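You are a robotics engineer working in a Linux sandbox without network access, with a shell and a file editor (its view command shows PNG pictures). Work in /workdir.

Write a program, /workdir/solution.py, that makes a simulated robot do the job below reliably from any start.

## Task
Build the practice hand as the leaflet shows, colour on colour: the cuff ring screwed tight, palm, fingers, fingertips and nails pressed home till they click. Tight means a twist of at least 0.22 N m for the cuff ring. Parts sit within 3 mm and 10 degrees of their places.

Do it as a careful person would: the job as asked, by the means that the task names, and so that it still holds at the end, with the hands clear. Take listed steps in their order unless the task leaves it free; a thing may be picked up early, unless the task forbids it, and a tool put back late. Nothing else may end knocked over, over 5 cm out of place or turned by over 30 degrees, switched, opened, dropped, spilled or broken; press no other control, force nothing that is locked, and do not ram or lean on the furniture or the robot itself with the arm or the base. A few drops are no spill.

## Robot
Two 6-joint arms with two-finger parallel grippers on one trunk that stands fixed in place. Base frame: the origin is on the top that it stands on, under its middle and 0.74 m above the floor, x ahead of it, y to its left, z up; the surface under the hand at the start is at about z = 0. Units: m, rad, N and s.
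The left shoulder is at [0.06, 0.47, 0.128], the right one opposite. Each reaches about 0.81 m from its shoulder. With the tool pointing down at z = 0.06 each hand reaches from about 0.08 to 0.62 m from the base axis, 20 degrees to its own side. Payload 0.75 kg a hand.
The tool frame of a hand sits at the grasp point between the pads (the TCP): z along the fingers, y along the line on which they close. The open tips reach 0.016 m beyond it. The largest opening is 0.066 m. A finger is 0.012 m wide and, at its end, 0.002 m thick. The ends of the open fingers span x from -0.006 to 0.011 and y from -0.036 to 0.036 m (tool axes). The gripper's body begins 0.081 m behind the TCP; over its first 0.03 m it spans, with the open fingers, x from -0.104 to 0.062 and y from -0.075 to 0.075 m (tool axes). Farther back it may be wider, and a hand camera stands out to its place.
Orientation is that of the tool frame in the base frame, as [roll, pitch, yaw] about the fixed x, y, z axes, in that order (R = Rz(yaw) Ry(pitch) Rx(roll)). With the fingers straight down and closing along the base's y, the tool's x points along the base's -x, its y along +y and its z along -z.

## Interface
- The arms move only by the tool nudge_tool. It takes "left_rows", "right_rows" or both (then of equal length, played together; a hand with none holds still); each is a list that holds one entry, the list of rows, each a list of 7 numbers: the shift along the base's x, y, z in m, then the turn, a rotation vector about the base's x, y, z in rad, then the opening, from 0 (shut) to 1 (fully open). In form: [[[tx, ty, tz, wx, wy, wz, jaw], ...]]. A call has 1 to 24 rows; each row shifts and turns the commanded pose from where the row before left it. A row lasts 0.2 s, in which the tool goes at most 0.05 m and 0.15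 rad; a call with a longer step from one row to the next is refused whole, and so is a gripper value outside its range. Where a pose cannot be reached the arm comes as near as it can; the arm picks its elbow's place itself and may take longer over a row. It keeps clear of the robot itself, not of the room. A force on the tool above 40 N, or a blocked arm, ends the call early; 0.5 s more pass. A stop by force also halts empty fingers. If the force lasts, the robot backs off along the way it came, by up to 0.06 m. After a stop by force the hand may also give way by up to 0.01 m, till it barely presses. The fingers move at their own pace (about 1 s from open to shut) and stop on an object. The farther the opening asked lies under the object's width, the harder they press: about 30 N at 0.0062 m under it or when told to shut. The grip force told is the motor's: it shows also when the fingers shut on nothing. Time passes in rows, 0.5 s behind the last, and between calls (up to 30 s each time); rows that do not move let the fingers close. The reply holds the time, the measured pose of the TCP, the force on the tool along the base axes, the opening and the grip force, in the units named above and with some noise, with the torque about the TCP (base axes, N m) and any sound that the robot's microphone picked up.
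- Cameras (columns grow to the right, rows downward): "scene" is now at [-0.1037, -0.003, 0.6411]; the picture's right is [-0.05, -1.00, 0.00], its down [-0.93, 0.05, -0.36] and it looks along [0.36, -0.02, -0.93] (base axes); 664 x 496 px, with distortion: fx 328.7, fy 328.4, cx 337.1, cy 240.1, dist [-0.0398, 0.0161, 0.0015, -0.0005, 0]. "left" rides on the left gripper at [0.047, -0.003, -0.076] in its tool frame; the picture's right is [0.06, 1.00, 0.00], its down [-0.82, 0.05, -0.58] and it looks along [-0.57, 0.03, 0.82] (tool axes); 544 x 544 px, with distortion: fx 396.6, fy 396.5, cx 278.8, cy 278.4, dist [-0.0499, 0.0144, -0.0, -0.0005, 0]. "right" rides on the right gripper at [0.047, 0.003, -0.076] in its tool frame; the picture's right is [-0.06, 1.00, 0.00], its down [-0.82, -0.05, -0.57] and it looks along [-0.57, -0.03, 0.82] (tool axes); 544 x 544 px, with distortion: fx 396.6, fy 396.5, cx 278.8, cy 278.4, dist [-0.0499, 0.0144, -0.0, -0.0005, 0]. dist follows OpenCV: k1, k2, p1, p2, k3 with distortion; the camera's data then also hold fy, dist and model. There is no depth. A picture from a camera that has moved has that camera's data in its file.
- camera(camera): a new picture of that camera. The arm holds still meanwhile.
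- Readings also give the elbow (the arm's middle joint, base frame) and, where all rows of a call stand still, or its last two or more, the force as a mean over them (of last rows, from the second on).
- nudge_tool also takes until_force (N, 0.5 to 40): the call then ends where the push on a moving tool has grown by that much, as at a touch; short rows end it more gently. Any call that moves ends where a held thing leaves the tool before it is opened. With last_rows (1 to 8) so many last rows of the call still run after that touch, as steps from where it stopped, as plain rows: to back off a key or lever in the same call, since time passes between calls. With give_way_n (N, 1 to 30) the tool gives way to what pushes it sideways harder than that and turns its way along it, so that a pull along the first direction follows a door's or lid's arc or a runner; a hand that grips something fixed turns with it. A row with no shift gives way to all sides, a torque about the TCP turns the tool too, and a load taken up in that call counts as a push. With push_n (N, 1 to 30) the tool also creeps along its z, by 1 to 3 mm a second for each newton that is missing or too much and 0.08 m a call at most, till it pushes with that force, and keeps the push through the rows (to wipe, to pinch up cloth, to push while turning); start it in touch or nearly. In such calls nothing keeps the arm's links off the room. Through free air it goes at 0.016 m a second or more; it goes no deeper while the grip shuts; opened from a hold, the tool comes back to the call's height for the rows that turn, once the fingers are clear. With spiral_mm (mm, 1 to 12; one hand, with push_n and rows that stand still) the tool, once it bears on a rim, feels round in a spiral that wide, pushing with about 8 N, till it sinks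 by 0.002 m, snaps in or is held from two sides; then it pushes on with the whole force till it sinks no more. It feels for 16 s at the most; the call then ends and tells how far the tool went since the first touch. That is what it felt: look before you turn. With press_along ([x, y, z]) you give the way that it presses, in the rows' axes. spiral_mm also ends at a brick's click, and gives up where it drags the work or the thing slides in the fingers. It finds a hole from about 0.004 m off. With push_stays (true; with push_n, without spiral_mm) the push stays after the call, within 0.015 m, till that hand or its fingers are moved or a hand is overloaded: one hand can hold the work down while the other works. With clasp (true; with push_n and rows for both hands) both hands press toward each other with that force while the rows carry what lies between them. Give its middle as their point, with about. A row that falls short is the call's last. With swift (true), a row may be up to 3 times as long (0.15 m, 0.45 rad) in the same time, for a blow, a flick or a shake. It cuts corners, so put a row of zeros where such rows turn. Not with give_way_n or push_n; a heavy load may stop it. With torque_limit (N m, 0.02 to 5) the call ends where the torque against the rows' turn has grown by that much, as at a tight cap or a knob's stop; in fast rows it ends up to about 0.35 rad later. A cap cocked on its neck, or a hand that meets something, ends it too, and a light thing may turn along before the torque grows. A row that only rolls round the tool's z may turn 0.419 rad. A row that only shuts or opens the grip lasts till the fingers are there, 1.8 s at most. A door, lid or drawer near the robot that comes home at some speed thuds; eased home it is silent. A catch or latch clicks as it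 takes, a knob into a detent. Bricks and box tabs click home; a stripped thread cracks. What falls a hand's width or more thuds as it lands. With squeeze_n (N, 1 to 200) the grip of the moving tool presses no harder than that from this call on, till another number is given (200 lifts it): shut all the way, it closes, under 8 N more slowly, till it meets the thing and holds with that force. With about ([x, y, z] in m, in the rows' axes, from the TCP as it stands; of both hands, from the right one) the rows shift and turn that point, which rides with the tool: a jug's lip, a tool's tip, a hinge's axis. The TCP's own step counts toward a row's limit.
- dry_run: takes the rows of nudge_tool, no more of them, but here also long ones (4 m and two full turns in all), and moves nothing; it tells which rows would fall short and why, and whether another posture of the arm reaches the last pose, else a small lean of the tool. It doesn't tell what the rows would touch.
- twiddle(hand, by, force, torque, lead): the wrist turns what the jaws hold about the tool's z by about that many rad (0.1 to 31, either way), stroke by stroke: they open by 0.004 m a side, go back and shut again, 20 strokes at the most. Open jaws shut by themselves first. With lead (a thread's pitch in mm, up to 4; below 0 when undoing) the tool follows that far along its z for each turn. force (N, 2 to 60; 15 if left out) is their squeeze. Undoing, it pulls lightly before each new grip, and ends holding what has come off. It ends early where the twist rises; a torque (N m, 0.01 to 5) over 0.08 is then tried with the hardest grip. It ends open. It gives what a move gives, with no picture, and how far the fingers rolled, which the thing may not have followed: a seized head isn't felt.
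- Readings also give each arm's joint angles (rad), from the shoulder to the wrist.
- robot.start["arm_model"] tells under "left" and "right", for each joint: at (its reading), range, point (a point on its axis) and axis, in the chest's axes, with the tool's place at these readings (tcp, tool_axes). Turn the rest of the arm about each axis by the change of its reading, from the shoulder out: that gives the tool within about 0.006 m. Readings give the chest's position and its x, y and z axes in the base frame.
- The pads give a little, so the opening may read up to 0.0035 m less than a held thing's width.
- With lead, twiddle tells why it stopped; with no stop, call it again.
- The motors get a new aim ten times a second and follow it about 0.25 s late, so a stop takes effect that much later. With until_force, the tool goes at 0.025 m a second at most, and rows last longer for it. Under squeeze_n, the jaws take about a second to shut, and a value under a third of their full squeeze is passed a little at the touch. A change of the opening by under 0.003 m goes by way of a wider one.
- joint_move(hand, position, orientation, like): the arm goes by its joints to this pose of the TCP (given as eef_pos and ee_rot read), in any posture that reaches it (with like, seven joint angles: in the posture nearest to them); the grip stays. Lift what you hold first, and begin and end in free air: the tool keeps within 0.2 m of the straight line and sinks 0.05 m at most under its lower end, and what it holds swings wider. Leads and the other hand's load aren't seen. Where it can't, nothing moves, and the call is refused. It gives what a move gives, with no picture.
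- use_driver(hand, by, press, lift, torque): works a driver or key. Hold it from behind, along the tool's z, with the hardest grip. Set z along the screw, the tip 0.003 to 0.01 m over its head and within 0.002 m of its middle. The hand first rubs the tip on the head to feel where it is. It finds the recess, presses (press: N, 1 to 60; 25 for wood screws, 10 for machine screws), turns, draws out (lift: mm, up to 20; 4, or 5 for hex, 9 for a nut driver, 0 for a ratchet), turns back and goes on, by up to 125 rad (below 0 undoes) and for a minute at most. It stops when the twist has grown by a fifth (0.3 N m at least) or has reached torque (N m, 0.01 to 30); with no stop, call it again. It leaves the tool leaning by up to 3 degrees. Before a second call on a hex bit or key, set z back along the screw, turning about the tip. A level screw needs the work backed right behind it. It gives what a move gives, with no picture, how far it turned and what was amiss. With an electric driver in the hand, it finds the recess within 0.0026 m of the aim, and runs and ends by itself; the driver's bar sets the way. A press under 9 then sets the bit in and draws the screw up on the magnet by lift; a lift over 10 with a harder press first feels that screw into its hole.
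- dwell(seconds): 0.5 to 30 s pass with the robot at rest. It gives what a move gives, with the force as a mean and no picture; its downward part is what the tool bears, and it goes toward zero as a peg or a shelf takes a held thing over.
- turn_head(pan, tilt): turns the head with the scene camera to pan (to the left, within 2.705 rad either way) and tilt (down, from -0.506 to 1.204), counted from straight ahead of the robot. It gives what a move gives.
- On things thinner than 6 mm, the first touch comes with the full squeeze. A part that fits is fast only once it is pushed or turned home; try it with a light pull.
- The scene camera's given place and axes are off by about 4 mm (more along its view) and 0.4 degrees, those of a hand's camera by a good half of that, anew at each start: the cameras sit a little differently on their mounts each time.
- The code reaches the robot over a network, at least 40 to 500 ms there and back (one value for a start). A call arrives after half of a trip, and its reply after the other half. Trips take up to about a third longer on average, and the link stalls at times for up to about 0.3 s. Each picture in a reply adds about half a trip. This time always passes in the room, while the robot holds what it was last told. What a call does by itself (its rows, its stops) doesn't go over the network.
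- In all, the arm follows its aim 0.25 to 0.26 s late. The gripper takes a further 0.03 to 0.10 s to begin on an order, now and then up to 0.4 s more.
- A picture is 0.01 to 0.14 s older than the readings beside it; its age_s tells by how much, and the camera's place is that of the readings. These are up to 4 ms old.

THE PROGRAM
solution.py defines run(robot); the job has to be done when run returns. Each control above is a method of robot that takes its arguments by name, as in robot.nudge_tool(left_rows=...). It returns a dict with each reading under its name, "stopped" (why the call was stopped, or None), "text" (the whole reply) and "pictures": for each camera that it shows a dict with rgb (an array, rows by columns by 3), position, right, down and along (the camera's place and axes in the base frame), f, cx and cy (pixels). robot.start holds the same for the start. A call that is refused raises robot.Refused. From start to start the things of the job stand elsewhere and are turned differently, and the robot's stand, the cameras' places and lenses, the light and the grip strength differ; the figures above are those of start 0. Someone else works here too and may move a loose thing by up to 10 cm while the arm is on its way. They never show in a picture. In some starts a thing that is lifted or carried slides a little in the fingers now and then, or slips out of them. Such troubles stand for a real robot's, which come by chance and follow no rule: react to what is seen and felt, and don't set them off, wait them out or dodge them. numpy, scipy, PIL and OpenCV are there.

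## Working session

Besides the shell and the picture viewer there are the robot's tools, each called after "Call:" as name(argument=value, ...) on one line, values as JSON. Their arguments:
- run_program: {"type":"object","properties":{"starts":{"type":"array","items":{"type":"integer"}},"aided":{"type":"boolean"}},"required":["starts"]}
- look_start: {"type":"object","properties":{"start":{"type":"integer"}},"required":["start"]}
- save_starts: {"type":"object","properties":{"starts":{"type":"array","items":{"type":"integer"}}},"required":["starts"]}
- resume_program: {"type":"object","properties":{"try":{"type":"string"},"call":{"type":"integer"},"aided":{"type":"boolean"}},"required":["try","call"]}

Start 0 reads:
clock: 0.0
left_eef_pos: [0.2792, 0.3119, 0.3069]
left_ee_rot: [3.131, -0.016, 3.138]
left_wrist_force: [-0.2, -0.3, -0.2]
left_torque: [-0.01, 0.04, 0.03]
left_grip_width: 0.0659
left_gripper_force: 0.1
left_joint angles: [0.625, -0.251, 0.0, 1.576, 0.0, 1.836, 0.621]
left_elbow: [0.0462, 0.48, 0.433]
right_eef_pos: [0.2864, 0.0089, 0.2109]
right_ee_rot: [-3.123, -0.01, -3.133]
right_wrist_force: [-0.6, -1.5, -0.4]
right_torque: [0.04, -0.03, 0.0]
right_grip_width: 0.0659
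right_gripper_force: 0.1
right_joint angles: [1.129, 0.815, 0.0, 0.344, 0.002, 2.005, 1.119]
right_elbow: [0.1711, -0.2361, 0.2898]
chest position: [0.0001, -0.0, 0.1281]
chest axes: [[1.0, -0.0004, 0.0], [0.0004, 1.0, 0.0], [0.0, 0.0, 1.0]]
head pan, tilt: [-0.054, 1.201]
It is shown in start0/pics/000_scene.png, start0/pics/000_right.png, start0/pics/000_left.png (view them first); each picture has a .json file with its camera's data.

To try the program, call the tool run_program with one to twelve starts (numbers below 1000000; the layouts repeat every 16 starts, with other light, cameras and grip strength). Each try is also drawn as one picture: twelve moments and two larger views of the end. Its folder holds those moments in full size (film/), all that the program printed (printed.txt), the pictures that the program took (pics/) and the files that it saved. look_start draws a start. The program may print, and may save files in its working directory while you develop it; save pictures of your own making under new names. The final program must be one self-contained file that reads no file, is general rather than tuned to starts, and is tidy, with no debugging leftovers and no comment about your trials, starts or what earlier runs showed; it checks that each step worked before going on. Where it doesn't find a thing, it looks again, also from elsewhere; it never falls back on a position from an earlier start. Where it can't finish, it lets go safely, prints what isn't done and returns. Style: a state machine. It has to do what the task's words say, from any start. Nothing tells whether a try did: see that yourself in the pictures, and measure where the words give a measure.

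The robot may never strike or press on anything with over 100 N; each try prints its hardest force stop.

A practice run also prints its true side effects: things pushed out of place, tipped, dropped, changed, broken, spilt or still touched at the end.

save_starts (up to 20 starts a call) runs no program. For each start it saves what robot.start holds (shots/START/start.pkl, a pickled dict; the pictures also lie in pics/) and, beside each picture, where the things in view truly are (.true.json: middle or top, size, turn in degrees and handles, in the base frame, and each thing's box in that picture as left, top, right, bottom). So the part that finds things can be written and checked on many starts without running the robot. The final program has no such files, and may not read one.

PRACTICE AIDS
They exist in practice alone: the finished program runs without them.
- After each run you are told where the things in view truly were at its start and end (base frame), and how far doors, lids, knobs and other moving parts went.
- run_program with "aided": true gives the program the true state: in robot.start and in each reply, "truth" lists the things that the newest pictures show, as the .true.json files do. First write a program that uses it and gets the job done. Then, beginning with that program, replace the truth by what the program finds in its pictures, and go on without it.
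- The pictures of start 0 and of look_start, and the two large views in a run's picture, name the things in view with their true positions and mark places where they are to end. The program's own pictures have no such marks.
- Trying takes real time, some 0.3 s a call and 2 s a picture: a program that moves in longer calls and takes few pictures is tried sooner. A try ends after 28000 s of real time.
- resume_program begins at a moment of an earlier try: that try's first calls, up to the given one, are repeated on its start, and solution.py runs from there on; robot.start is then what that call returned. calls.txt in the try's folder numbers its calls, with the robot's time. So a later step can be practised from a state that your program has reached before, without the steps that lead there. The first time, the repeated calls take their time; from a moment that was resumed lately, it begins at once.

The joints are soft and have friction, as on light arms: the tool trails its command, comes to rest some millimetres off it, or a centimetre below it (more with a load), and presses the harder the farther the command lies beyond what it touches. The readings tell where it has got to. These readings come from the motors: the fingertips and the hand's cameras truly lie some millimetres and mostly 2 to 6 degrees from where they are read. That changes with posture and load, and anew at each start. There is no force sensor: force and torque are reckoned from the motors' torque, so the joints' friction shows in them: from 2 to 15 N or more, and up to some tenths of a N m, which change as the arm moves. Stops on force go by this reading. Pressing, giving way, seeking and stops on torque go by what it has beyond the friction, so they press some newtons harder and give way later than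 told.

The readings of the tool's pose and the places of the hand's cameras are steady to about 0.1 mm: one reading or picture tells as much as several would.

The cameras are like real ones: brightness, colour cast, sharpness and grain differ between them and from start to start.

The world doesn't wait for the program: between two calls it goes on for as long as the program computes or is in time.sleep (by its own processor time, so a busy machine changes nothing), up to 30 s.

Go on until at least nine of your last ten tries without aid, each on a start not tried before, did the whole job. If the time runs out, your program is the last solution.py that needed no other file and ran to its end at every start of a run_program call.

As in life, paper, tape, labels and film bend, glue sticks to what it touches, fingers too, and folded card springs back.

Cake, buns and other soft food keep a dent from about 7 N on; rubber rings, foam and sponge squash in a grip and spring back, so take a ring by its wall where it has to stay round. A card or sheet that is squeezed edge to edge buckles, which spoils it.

```bash
cd /workdir; ls -laR . | head -50; cat start0/pics/*.json; nproc; free -g; python3 -V
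```

```text
.:
total 16
drwxr-xr-x  4 agent agent 4096 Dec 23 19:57 .
drwxr-xr-x 22 root  root  4096 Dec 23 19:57 ..
drwxr-xr-x  2 agent agent 4096 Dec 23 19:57 pics
drwxr-xr-x  3 agent agent 4096 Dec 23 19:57 start0

./pics:
total 8
drwxr-xr-x 2 agent agent 4096 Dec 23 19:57 .
drwxr-xr-x 4 agent agent 4096 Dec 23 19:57 ..

./start0:
total 12
drwxr-xr-x 3 agent agent 4096 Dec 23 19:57 .
drwxr-xr-x 4 agent agent 4096 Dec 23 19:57 ..
drwxr-xr-x 2 agent agent 4096 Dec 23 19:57 pics

./start0/pics:
total 1228
drwxr-xr-x 2 agent agent   4096 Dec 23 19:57 .
drwxr-xr-x 3 agent agent   4096 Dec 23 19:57 ..
-rw-r--r-- 1 agent agent    273 Jan  1  1970 000_left.json
-rw-r--r-- 1 agent agent 389299 Jan  1  1970 000_left.png
-rw-r--r-- 1 agent agent    276 Jan  1  1970 000_right.json
-rw-r--r-- 1 agent agent 397170 Jan  1  1970 000_right.png
-rw-r--r-- 1 agent agent    278 Jan  1  1970 000_scene.json
-rw-r--r-- 1 agent agent 442780 Jan  1  1970 000_scene.png
{"position": [0.2325, 0.3085, 0.3834], "right": [-0.0564, 0.9983, 0.012], "down": [0.8251, 0.0398, 0.5636], "along": [0.5622, 0.0417, -0.826], "f": 396.6, "cx": 278.8, "cy": 278.4, "fy": 396.5, "dist": [-0.0499, 0.0144, -0.0, -0.0005, 0], "model": "radial", "age_s": 0.041}{"position": [0.2399, 0.0132, 0.2868], "right": [0.0507, 0.9985, -0.0191], "down": [0.8224, -0.0309, 0.568], "along": [0.5666, -0.0445, -0.8228], "f": 396.6, "cx": 278.8, "cy": 278.4, "fy": 396.5, "dist": [-0.0499, 0.0144, -0.0, -0.0005, 0], "model": "radial", "age_s": 0.037}{"position": [-0.1037, -0.003, 0.6411], "right": [-0.0549, -0.9985, 0.0], "down": [-0.9306, 0.0512, -0.3624], "along": [0.3618, -0.0199, -0.932], "f": 328.7, "cx": 337.1, "cy": 240.1, "fy": 328.4, "dist": [-0.0398, 0.0161, 0.0015, -0.0005, 0], "model": "radial", "age_s": 0.021}2
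               total        used        free      shared  buff/cache   available
Mem:               3           0           3           0           0           3
Swap:              0           0           0
Python 3.13.15
```

View /workdir/start0/pics/000_scene.png

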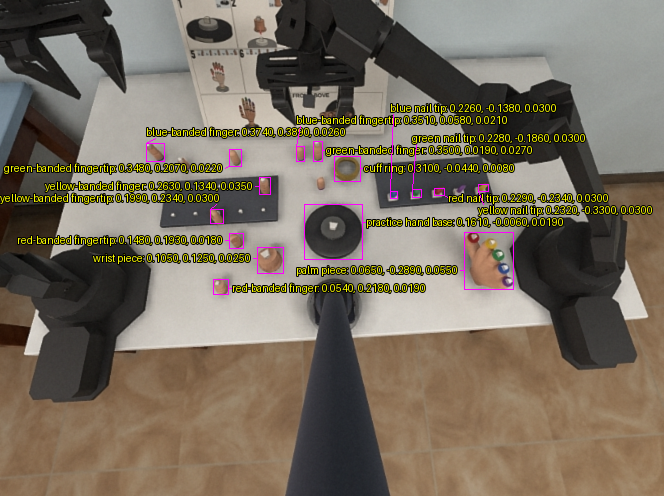

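View /workdir/start0/pics/000_right.png

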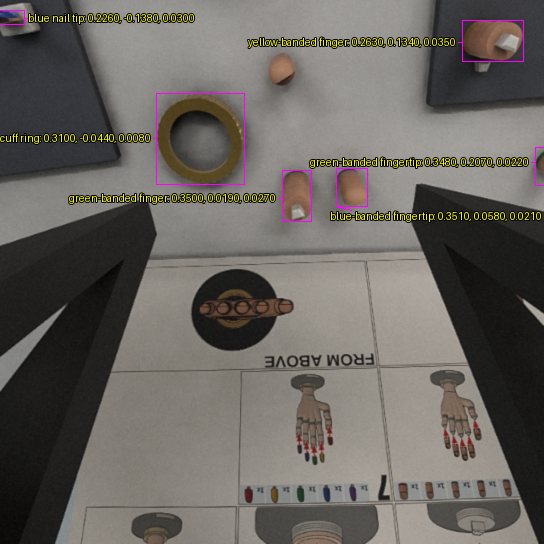

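View /workdir/start0/pics/000_left.png

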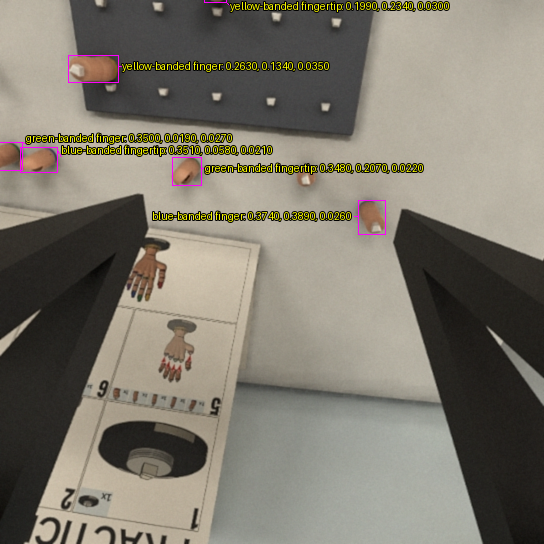

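Call:
save_starts(starts=[0,1,2,3,4,5,6,7,8,9,10,11,12,13,14,15])

```text
shots/0: start.pkl, pics/000_scene.true.json, pics/000_right.true.json, pics/000_left.true.json
shots/1: start.pkl, pics/000_scene.true.json, pics/000_right.true.json, pics/000_left.true.json
shots/2: start.pkl, pics/000_scene.true.json, pics/000_right.true.json, pics/000_left.true.json
shots/3: start.pkl, pics/000_scene.true.json, pics/000_right.true.json, pics/000_left.true.json
shots/4: start.pkl, pics/000_scene.true.json, pics/000_right.true.json, pics/000_left.true.json
shots/5: start.pkl, pics/000_scene.true.json, pics/000_right.true.json, pics/000_left.true.json
shots/6: start.pkl, pics/000_scene.true.json, pics/000_right.true.json, pics/000_left.true.json
shots/7: start.pkl, pics/000_scene.true.json, pics/000_right.true.json, pics/000_left.true.json
shots/8: start.pkl, pics/000_scene.true.json, pics/000_right.true.json, pics/000_left.true.json
shots/9: start.pkl, pics/000_scene.true.json, pics/000_right.true.json, pics/000_left.true.json
shots/10: start.pkl, pics/000_scene.true.json, pics/000_right.true.json, pics/000_left.true.json
shots/11: start.pkl, pics/000_scene.true.json, pics/000_right.true.json, pics/000_left.true.json
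shots/12: start.pkl, pics/000_scene.true.json, pics/000_right.true.json, pics/000_left.true.json
shots/13: start.pkl, pics/000_scene.true.json, pics/000_right.true.json, pics/000_left.true.json
shots/14: start.pkl, pics/000_scene.true.json, pics/000_right.true.json, pics/000_left.true.json
shots/15: start.pkl, pics/000_scene.true.json, pics/000_right.true.json, pics/000_left.true.json
```

```bash
cd /workdir; ls shots/0 shots/0/pics; cat shots/0/pics/000_scene.true.json; python3 -c "
import pickle,pprint
s=pickle.load(open('shots/0/start.pkl','rb'))
for k,v in s.items():
    if k=='pictures':
        for c,p in v.items(): print(c,{a:(b if a!='rgb' else b.shape) for a,b in p.items()})
    else: print(k,':',v)
"; pip list 2>/dev/null; which gcc g++ cc
```

```text
shots/0:
pics
start.pkl

shots/0/pics:
000_left.json
000_left.png
000_left.true.json
000_right.json
000_right.png
000_right.true.json
000_scene.json
000_scene.png
000_scene.true.json
{"time_s": 0.0, "things": [{"name": "practice hand base", "centre": [0.161, -0.006, 0.019], "size": [0.12, 0.12, 0.038], "yaw": 76.0, "tilt": 0, "foot_top_z": [0.0, 0.038], "box": [304, 204, 362, 259]}, {"name": "wrist piece", "centre": [0.105, 0.125, 0.025], "size": [0.049, 0.049, 0.049], "yaw": 120.0, "tilt": 0, "foot_top_z": [0.0, 0.049], "box": [257, 247, 283, 273]}, {"name": "cuff ring", "centre": [0.31, -0.044, 0.008], "size": [0.058, 0.058, 0.015], "yaw": 93.0, "tilt": 0, "foot_top_z": [0.0, 0.015], "box": [334, 156, 360, 181]}, {"name": "palm piece", "centre": [0.065, -0.289, 0.055], "size": [0.123, 0.032, 0.109], "yaw": -166.0, "tilt": 0, "foot_top_z": [0.0, 0.109], "box": [464, 232, 513, 289]}, {"name": "red-banded finger", "centre": [0.054, 0.218, 0.019], "size": [0.026, 0.021, 0.037], "yaw": 170.0, "tilt": 0, "foot_top_z":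 [0.0, 0.037], "box": [213, 279, 228, 294]}, {"name": "red-banded fingertip", "centre": [0.148, 0.193, 0.018], "size": [0.02, 0.02, 0.036], "yaw": -58.0, "tilt": 0, "foot_top_z": [0.0, 0.036], "box": [229, 233, 243, 248]}, {"name": "red nail tip", "centre": [0.229, -0.234, 0.03], "size": [0.017, 0.007, 0.036], "yaw": -88.0, "tilt": 0, "foot_top_z": [0.012, 0.048], "box": [434, 188, 444, 195]}, {"name": "yellow-banded finger", "centre": [0.263, 0.134, 0.035], "size": [0.022, 0.018, 0.049], "yaw": 67.0, "tilt": 0, "foot_top_z": [0.01, 0.059], "box": [259, 177, 270, 194]}, {"name": "yellow-banded fingertip", "centre": [0.199, 0.234, 0.03], "size": [0.018, 0.017, 0.04], "yaw": -155.0, "tilt": 0, "foot_top_z": [0.01, 0.05], "box": [210, 209, 223, 223]}, {"name": "yellow nail tip", "centre": [0.232, -0.33, 0.03], "size": [0.014, 0.006, 0.036], "yaw": -88.0, "tilt": 0, "foot_top_z": [0.012, 0.048], "box": [478, 184, 488, 191]}, {"name": "green-banded finger", "centre": [0.35, 0.019, 0.027], "size": [0.02, 0.019, 0.054], "yaw": 103.0, "tilt": 0, "foot_top_z": [0.0, 0.054], "box": [313, 141, 322, 161]}, {"name": "green-banded fingertip", "centre": [0.348, 0.207, 0.022], "size": [0.018, 0.018, 0.043], "yaw": 138.0, "tilt": 0, "foot_top_z": [0.0, 0.043], "box": [229, 149, 241, 166]}, {"name": "green nail tip", "centre": [0.228, -0.186, 0.03], "size": [0.015, 0.006, 0.036], "yaw": -88.0, "tilt": 0, "foot_top_z": [0.012, 0.048], "box": [412, 189, 421, 197]}, {"name": "blue-banded finger", "centre": [0.374, 0.389, 0.026], "size": [0.02, 0.018, 0.051], "yaw": 104.0, "tilt": 0, "foot_top_z": [0.0, 0.051], "box": [146, 143, 164, 161]}, {"name": "blue-banded fingertip", "centre": [0.351, 0.058, 0.021], "size": [0.017, 0.017, 0.041], "yaw": 96.0, "tilt": 0, "foot_top_z": [0.0, 0.041], "box":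 [296, 146, 304, 161]}, {"name": "blue nail tip", "centre": [0.226, -0.138, 0.03], "size": [0.014, 0.006, 0.036], "yaw": -88.0, "tilt": 0, "foot_top_z": [0.012, 0.048], "box": [390, 191, 397, 198]}]}stopped : None
text : clock: 0.0
left_eef_pos: [0.2792, 0.3119, 0.3069]
left_ee_rot: [3.131, -0.016, 3.138]
left_wrist_force: [-0.2, -0.3, -0.2]
left_torque: [-0.01, 0.04, 0.03]
left_grip_width: 0.0659
left_gripper_force: 0.1
left_joint angles: [0.625, -0.251, 0.0, 1.576, 0.0, 1.836, 0.621]
left_elbow: [0.0462, 0.48, 0.433]
right_eef_pos: [0.2864, 0.0089, 0.2109]
right_ee_rot: [-3.123, -0.01, -3.133]
right_wrist_force: [-0.6, -1.5, -0.4]
right_torque: [0.04, -0.03, 0.0]
right_grip_width: 0.0659
right_gripper_force: 0.1
right_joint angles: [1.129, 0.815, 0.0, 0.344, 0.002, 2.005, 1.119]
right_elbow: [0.1711, -0.2361, 0.2898]
chest position: [0.0001, -0.0, 0.1281]
chest axes: [[1.0, -0.0004, 0.0], [0.0004, 1.0, 0.0], [0.0, 0.0, 1.0]]
head pan, tilt: [-0.054, 1.201]
clock : 0.0
left_eef_pos : [0.2792, 0.3119, 0.3069]
left_ee_rot : [3.131, -0.016, 3.138]
left_wrist_force : [-0.2, -0.3, -0.2]
left_torque : [-0.01, 0.04, 0.03]
left_grip_width : 0.0659
left_gripper_force : 0.1
left_joint angles : [0.625, -0.251, 0.0, 1.576, 0.0, 1.836, 0.621]
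left_elbow : [0.0462, 0.48, 0.433]
right_eef_pos : [0.2864, 0.0089, 0.2109]
right_ee_rot : [-3.123, -0.01, -3.133]
right_wrist_force : [-0.6, -1.5, -0.4]
right_torque : [0.04, -0.03, 0.0]
right_grip_width : 0.0659
right_gripper_force : 0.1
right_joint angles : [1.129, 0.815, 0.0, 0.344, 0.002, 2.005, 1.119]
right_elbow : [0.1711, -0.2361, 0.2898]
chest position : [0.0001, -0.0, 0.1281]
chest axes : [[1.0, -0.0004, 0.0], [0.0004, 1.0, 0.0], [0.0, 0.0, 1.0]]
head pan, tilt : [-0.054, 1.201]
scene {'position': array([-0.1037, -0.003 ,  0.6411]), 'right': array([-0.0549, -0.9985,  0.    ]), 'down': array([-0.9306,  0.0512, -0.3624]), 'along': array([ 0.3618, -0.0199, -0.932 ]), 'f': 328.7, 'cx': 337.1, 'cy': 240.1, 'fy': 328.4, 'dist': array([-0.0398,  0.0161,  0.0015, -0.0005,  0.    ]), 'model': 'radial', 'age_s': 0.021, 'rgb': (496, 664, 3)}
right {'position': array([0.2399, 0.0132, 0.2868]), 'right': array([ 0.0507,  0.9985, -0.0191]), 'down': array([ 0.8224, -0.0309,  0.568 ]), 'along': array([ 0.5666, -0.0445, -0.8228]), 'f': 396.6, 'cx': 278.8, 'cy': 278.4, 'fy': 396.5, 'dist': array([-0.0499,  0.0144, -0.    , -0.0005,  0.    ]), 'model': 'radial', 'age_s': 0.037, 'rgb': (544, 544, 3)}
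left {'position': array([0.2325, 0.3085, 0.3834]), 'right': array([-0.0564,  0.9983,  0.012 ]), 'down': array([0.8251, 0.0398, 0.5636]), 'along': array([ 0.5622,  0.0417, -0.826 ]), 'f': 396.6, 'cx': 278.8, 'cy': 278.4, 'fy': 396.5, 'dist': array([-0.0499,  0.0144, -0.    , -0.0005,  0.    ]), 'model': 'radial', 'age_s': 0.041, 'rgb': (544, 544, 3)}
arm_model : {'left': {'at': [0.6243, -0.2515, 0.0, 1.57586, 0.00087, 1.83644, 0.62116], 'range': [[-3.05433, 3.05433], [-1.81514, 1.22173], [0.0, 0.0], [0.03491, 3.10669], [-3.05433, 3.05433], [-1.8326, 2.19911], [-3.05433, 3.05433]], 'point': [[0.06, 0.47, -0.048], [0.06, 0.47, 0.0], [0.06, 0.47, 0.0], [0.0462, 0.4799, 0.3054], [0.2036, 0.3665, 0.3542], [0.2823, 0.3099, 0.3786], [0.2806, 0.311, 0.2739]], 'axis': [[0.0, 0.0, -1.0], [0.5845, 0.8114, 0.0], [0.0, 0.0, 0.0], [0.5845, 0.8114, 0.0], [-0.7869, 0.5669, -0.2439], [0.5847, 0.8113, -0.0008], [0.0161, -0.0107, 0.9998]], 'slides': [False, False, False, False, False, False, False], 'tcp': [0.2791, 0.312, 0.1789], 'tool_axes': [[-0.9999, 0.0025, 0.0154], [0.0027, 0.9999, 0.0106], [-0.0153, 0.0107, -0.9998]]}, 'right': {'at': [1.12853, 0.81577, 0.0, 0.34296, 0.00192, 2.00503, 1.11911], 'range': [[-3.05433, 3.05433], [-1.81514, 1.22173], [0.0, 0.0], [0.03491, 3.10669], [-3.05433, 3.05433], [-1.8326, 2.19911], [-3.05433, 3.05433]], 'point': [[0.06, -0.47, -0.048], [0.06, -0.47, 0.0], [0.06, -0.47, 0.0], [0.171, -0.2357, 0.1623], [0.2494, -0.07, 0.2424], [0.2886, 0.0128, 0.2824], [0.2875, 0.0108, 0.1777]], 'axis': [[0.0, 0.0, 1.0], [-0.9038, 0.428, 0.0], [0.0, 0.0, 0.0], [-0.9038, 0.428, 0.0], [0.3922, 0.8281, 0.4005], [-0.9041, 0.4273, 0.0018], [-0.0111, -0.0193, -0.9998]], 'slides': [False, False, False, False, False, False, False], 'tcp': [0.2865, 0.0089, 0.0827], 'tool_axes':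 [[-0.9999, -0.0094, 0.0105], [-0.0096, 0.9998, -0.0192], [-0.0103, -0.0193, -0.9998]]}}which: no gcc in (/usr/local/sbin:/usr/local/bin:/usr/sbin:/usr/bin:/sbin:/bin)
which: no g++ in (/usr/local/sbin:/usr/local/bin:/usr/sbin:/usr/bin:/sbin:/bin)
which: no cc in (/usr/local/sbin:/usr/local/bin:/usr/sbin:/usr/bin:/sbin:/bin)
```

```bash
cd /workdir; mkdir -p v; python3 -c "
from PIL import Image
for k in range(4):
    W=Image.new('RGB',(1328*1,700*1))
    W=Image.new('RGB',(1992,1110))
    for i in range(4):
        im=Image.open(f'shots/{k*4+i}/pics/000_scene.png').crop((0,0,664,370)).resize((996,555),Image.LANCZOS)
        W.paste(im,((i%2)*996,(i//2)*555))
    W.save(f'v/scenes{k}.png')
"
```

```text
(no output)
```

View /workdir/v/scenes0.png

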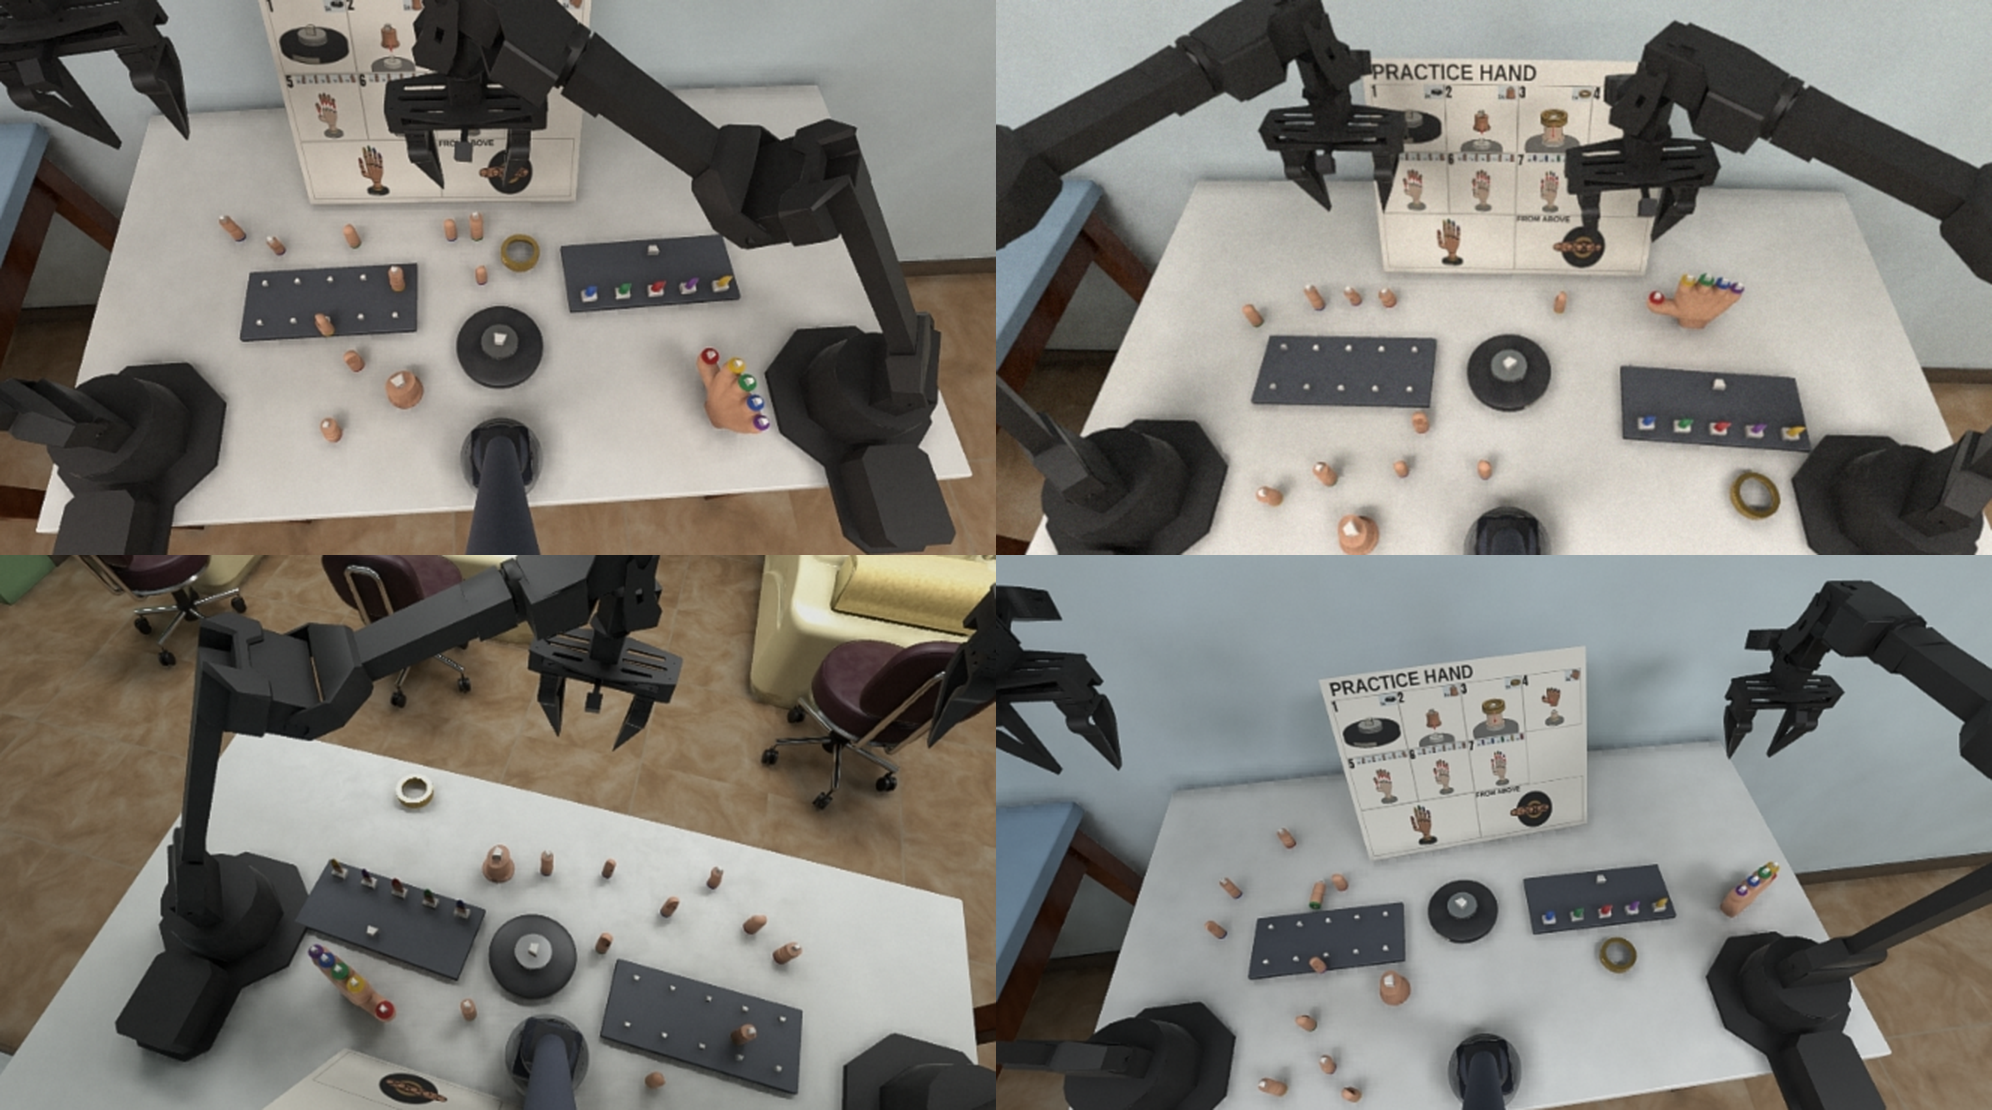

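View /workdir/v/scenes1.png

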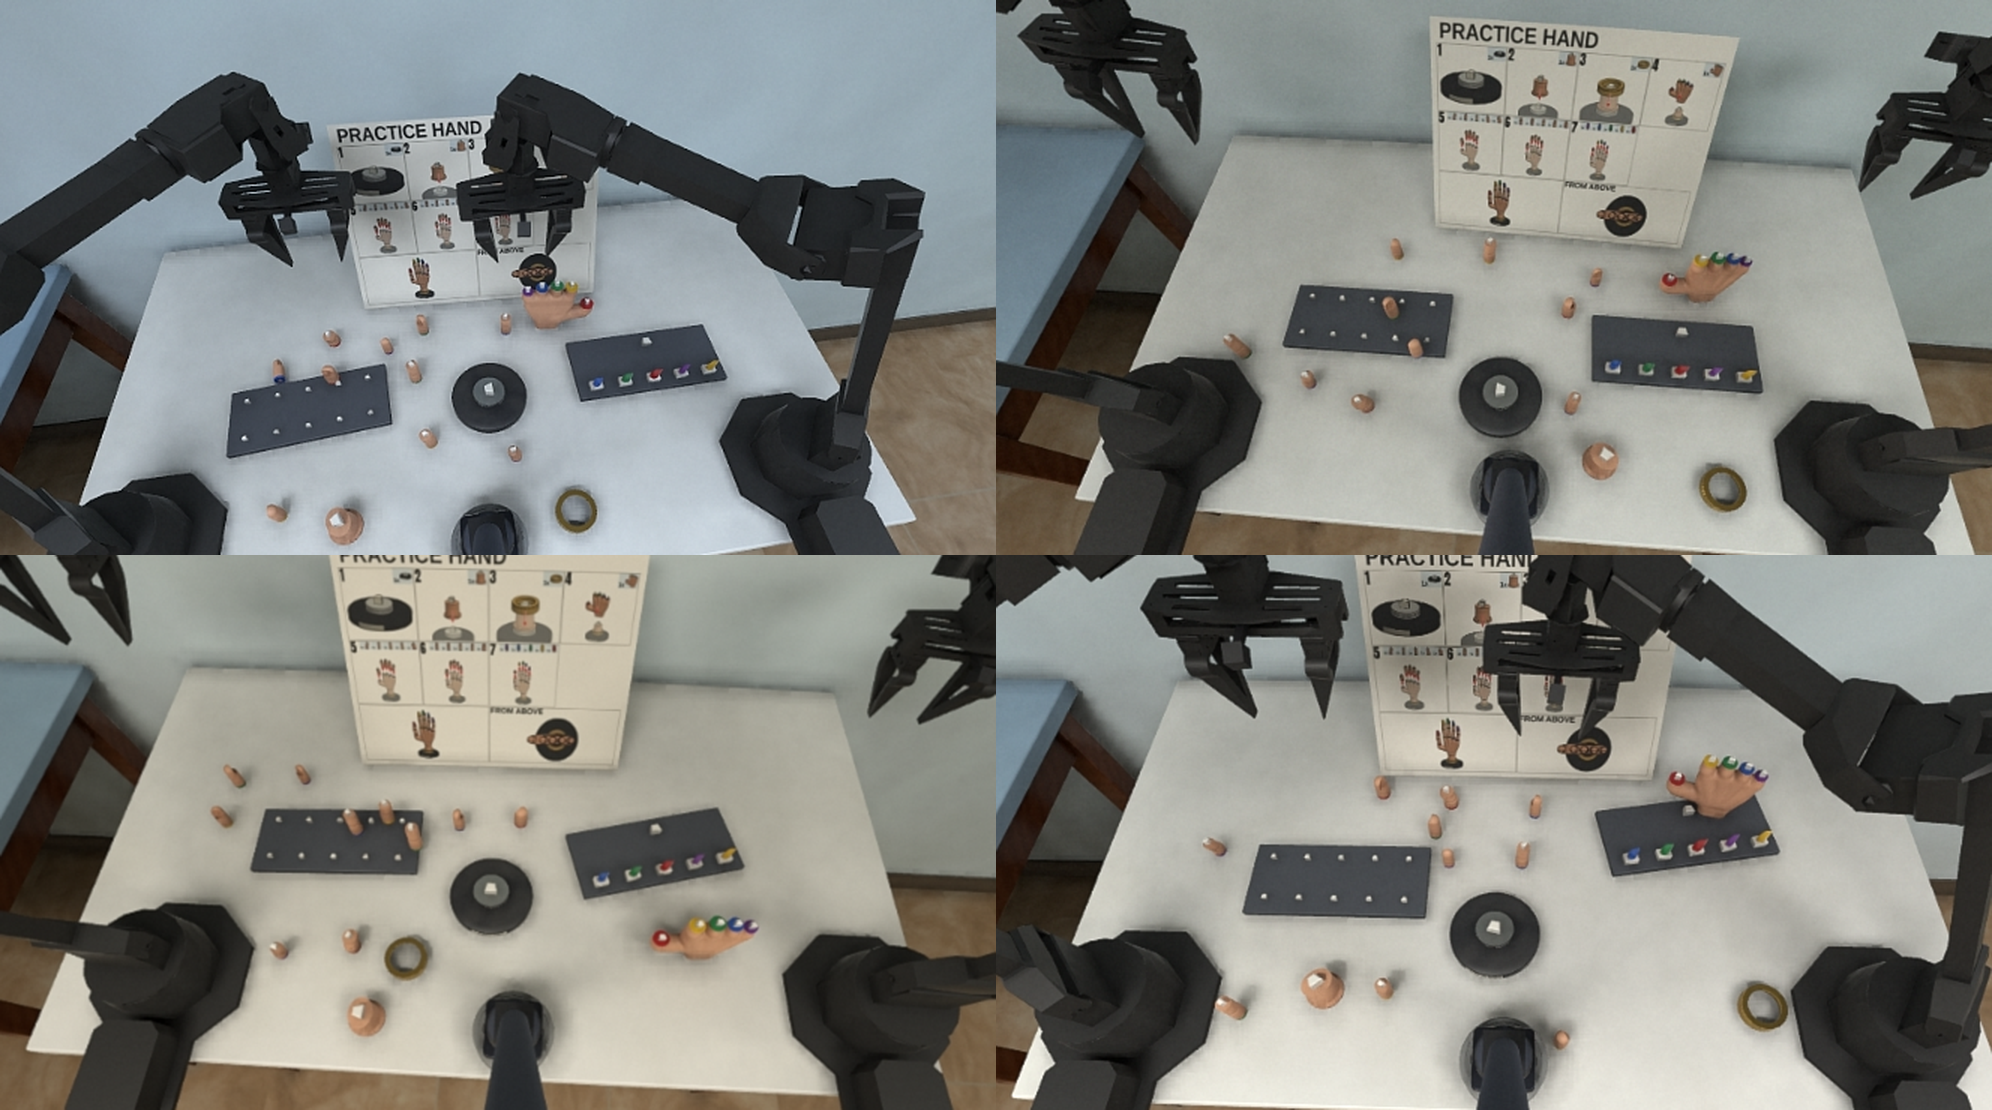

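```bash
cd /workdir; python3 -c "
import json,glob
for s in range(16):
    T={}
    for c in ['scene','left','right']:
        for t in json.load(open(f'shots/{s}/pics/000_{c}.true.json'))['things']:
            T[t['name']]=t
    print('START',s,len(T))
    if s<4:
      for n,t in T.items(): print('  ',n,t['centre'],t['size'],t['yaw'],t['tilt'],t['foot_top_z'],{k:v for k,v in t.items() if k not in ('name','centre','size','yaw','tilt','foot_top_z','box')})
"; python3 -c "
import importlib.metadata as m
for d in m.distributions(): print(d.name,d.version)"
```

```text
START 0 16
   practice hand base [0.161, -0.006, 0.019] [0.12, 0.12, 0.038] 76.0 0 [0.0, 0.038] {}
   wrist piece [0.105, 0.125, 0.025] [0.049, 0.049, 0.049] 120.0 0 [0.0, 0.049] {}
   cuff ring [0.31, -0.044, 0.008] [0.058, 0.058, 0.015] 93.0 0 [0.0, 0.015] {}
   palm piece [0.065, -0.289, 0.055] [0.123, 0.032, 0.109] -166.0 0 [0.0, 0.109] {}
   red-banded finger [0.054, 0.218, 0.019] [0.026, 0.021, 0.037] 170.0 0 [0.0, 0.037] {}
   red-banded fingertip [0.148, 0.193, 0.018] [0.02, 0.02, 0.036] -58.0 0 [0.0, 0.036] {}
   red nail tip [0.229, -0.234, 0.03] [0.017, 0.007, 0.036] -88.0 0 [0.012, 0.048] {}
   yellow-banded finger [0.263, 0.134, 0.035] [0.022, 0.018, 0.049] 67.0 0 [0.01, 0.059] {}
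   yellow-banded fingertip [0.199, 0.234, 0.03] [0.018, 0.017, 0.04] -155.0 0 [0.01, 0.05] {}
   yellow nail tip [0.232, -0.33, 0.03] [0.014, 0.006, 0.036] -88.0 0 [0.012, 0.048] {}
   green-banded finger [0.35, 0.019, 0.027] [0.02, 0.019, 0.054] 103.0 0 [0.0, 0.054] {}
   green-banded fingertip [0.348, 0.207, 0.022] [0.018, 0.018, 0.043] 138.0 0 [0.0, 0.043] {}
   green nail tip [0.228, -0.186, 0.03] [0.015, 0.006, 0.036] -88.0 0 [0.012, 0.048] {}
   blue-banded finger [0.374, 0.389, 0.026] [0.02, 0.018, 0.051] 104.0 0 [0.0, 0.051] {}
   blue-banded fingertip [0.351, 0.058, 0.021] [0.017, 0.017, 0.041] 96.0 0 [0.0, 0.041] {}
   blue nail tip [0.226, -0.138, 0.03] [0.014, 0.006, 0.036] -88.0 0 [0.012, 0.048] {}
START 1 16
   practice hand base [0.25, 0.002, 0.019] [0.12, 0.12, 0.038] -44.0 0 [0.0, 0.038] {}
   wrist piece [0.019, 0.181, 0.025] [0.049, 0.049, 0.049] 35.0 0 [0.0, 0.049] {}
   cuff ring [0.078, -0.312, 0.008] [0.058, 0.058, 0.015] -67.0 0 [0.0, 0.015] {}
   palm piece [0.351, -0.262, 0.055] [0.123, 0.032, 0.109] -95.0 0 [0.0, 0.109] {}
   red-banded finger [0.37, 0.191, 0.019] [0.026, 0.021, 0.037] -16.0 0 [0.0, 0.037] {}
   red-banded fingertip [0.165, 0.119, 0.018] [0.02, 0.02, 0.036] -79.0 0 [0.0, 0.036] {}
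   red nail tip [0.162, -0.278, 0.03] [0.017, 0.007, 0.036] -93.0 0 [0.012, 0.048] {}
   yellow-banded finger [0.06, 0.295, 0.025] [0.022, 0.018, 0.049] 18.0 0 [0.0, 0.049] {}
   yellow-banded fingertip [0.365, -0.074, 0.02] [0.018, 0.017, 0.04] 157.0 0 [0.0, 0.04] {}
   yellow nail tip [0.157, -0.374, 0.03] [0.014, 0.006, 0.036] -93.0 0 [0.012, 0.048] {}
   green-banded finger [0.089, 0.23, 0.027] [0.02, 0.019, 0.054] 77.0 0 [0.0, 0.054] {}
   green-banded fingertip [0.33, 0.389, 0.022] [0.018, 0.018, 0.043] 131.0 0 [0.0, 0.043] {}
   green nail tip [0.165, -0.23, 0.03] [0.015, 0.006, 0.036] -93.0 0 [0.012, 0.048] {}
   blue-banded finger [0.362, 0.3, 0.026] [0.02, 0.018, 0.051] 88.0 0 [0.0, 0.051] {}
   blue-banded fingertip [0.102, 0.03, 0.021] [0.017, 0.017, 0.041] 52.0 0 [0.0, 0.041] {}
   blue nail tip [0.168, -0.182, 0.03] [0.014, 0.006, 0.036] -93.0 0 [0.012, 0.048] {}
START 2 16
   practice hand base [0.128, 0.052, 0.019] [0.12, 0.12, 0.038] 1.0 0 [0.0, 0.038] {}
   wrist piece [0.248, 0.138, 0.025] [0.049, 0.049, 0.049] 176.0 0 [0.0, 0.049] {}
   cuff ring [0.342, 0.307, 0.008] [0.058, 0.058, 0.015] -101.0 0 [0.0, 0.015] {}
   palm piece [0.01, 0.251, 0.055] [0.123, 0.032, 0.109] 69.0 0 [0.0, 0.109] {}
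   red-banded finger [0.231, -0.282, 0.019] [0.026, 0.021, 0.037] 123.0 0 [0.0, 0.037] {}
   red-banded fingertip [0.262, -0.235, 0.018] [0.02, 0.02, 0.036] 112.0 0 [0.0, 0.036] {}
   red nail tip [0.165, 0.259, 0.03] [0.017, 0.007, 0.036] 87.0 0 [0.012, 0.048] {}
   yellow-banded finger [0.096, -0.228, 0.035] [0.022, 0.018, 0.049] -65.0 0 [0.01, 0.059] {}
   yellow-banded fingertip [0.014, -0.135, 0.02] [0.018, 0.017, 0.04] 50.0 0 [0.0, 0.04] {}
   yellow nail tip [0.169, 0.355, 0.03] [0.014, 0.006, 0.036] 87.0 0 [0.012, 0.048] {}
   green-banded finger [0.029, 0.109, 0.027] [0.02, 0.019, 0.054] 41.0 0 [0.0, 0.054] {}
   green-banded fingertip [0.169, -0.037, 0.022] [0.018, 0.018, 0.043] -103.0 0 [0.0, 0.043] {}
   green nail tip [0.162, 0.211, 0.03] [0.015, 0.006, 0.036] 87.0 0 [0.012, 0.048] {}
   blue-banded finger [0.266, 0.069, 0.026] [0.02, 0.018, 0.051] 66.0 0 [0.0, 0.051] {}
   blue-banded fingertip [0.251, -0.114, 0.021] [0.017, 0.017, 0.041] -71.0 0 [0.0, 0.041] {}
   blue nail tip [0.16, 0.164, 0.03] [0.014, 0.006, 0.036] 87.0 0 [0.012, 0.048] {}
START 3 16
   practice hand base [0.272, 0.008, 0.019] [0.12, 0.12, 0.038] -141.0 0 [0.0, 0.038] {}
   wrist piece [0.145, 0.127, 0.025] [0.049, 0.049, 0.049] 6.0 0 [0.0, 0.049] {}
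   cuff ring [0.156, -0.235, 0.008] [0.058, 0.058, 0.015] 127.0 0 [0.0, 0.015] {}
   palm piece [0.228, -0.476, 0.055] [0.123, 0.032, 0.109] 117.0 0 [0.0, 0.109] {}
   red-banded finger [0.469, 0.326, 0.019] [0.026, 0.021, 0.037] -142.0 0 [0.0, 0.037] {}
   red-banded fingertip [0.354, 0.22, 0.018] [0.02, 0.02, 0.036] 85.0 0 [0.0, 0.036] {}
   red nail tip [0.229, -0.23, 0.03] [0.017, 0.007, 0.036] -90.0 0 [0.012, 0.048] {}
   yellow-banded finger [0.018, 0.294, 0.025] [0.022, 0.018, 0.049] -117.0 0 [0.0, 0.049] {}
   yellow-banded fingertip [-0.004, 0.186, 0.02] [0.018, 0.017, 0.04] 48.0 0 [0.0, 0.04] {}
   yellow nail tip [0.23, -0.326, 0.03] [0.014, 0.006, 0.036] -90.0 0 [0.012, 0.048] {}
   green-banded finger [0.339, 0.259, 0.009] [0.02, 0.019, 0.054] 83.0 91 [-0.003, 0.021] {}
   green-banded fingertip [0.105, 0.256, 0.022] [0.018, 0.018, 0.043] 88.0 0 [0.0, 0.043] {}
   green nail tip [0.23, -0.182, 0.03] [0.015, 0.006, 0.036] -90.0 0 [0.012, 0.048] {}
   blue-banded finger [0.362, 0.408, 0.026] [0.02, 0.018, 0.051] -139.0 0 [0.0, 0.051] {}
   blue-banded fingertip [0.283, 0.421, 0.021] [0.017, 0.017, 0.041] -31.0 0 [0.0, 0.041] {}
   blue nail tip [0.23, -0.134, 0.03] [0.014, 0.006, 0.036] -90.0 0 [0.012, 0.048] {}
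START 4 16
START 5 16
START 6 16
START 7 16
START 8 16
START 9 16
START 10 16
START 11 16
START 12 16
START 13 16
START 14 16
START 15 16
opencv-python-headless 4.12.0.88
PyOpenGL 3.1.10
scipy 1.16.1
pillow 12.3.0
fsspec 2024.12.0
numpy 2.3.5
absl-py 2.2.2
glfw 2.10.0
mujoco 3.10.0
etils 1.12.0
typing_extensions 4.15.0
importlib_resources 6.4.4
zipp 3.21.0
```

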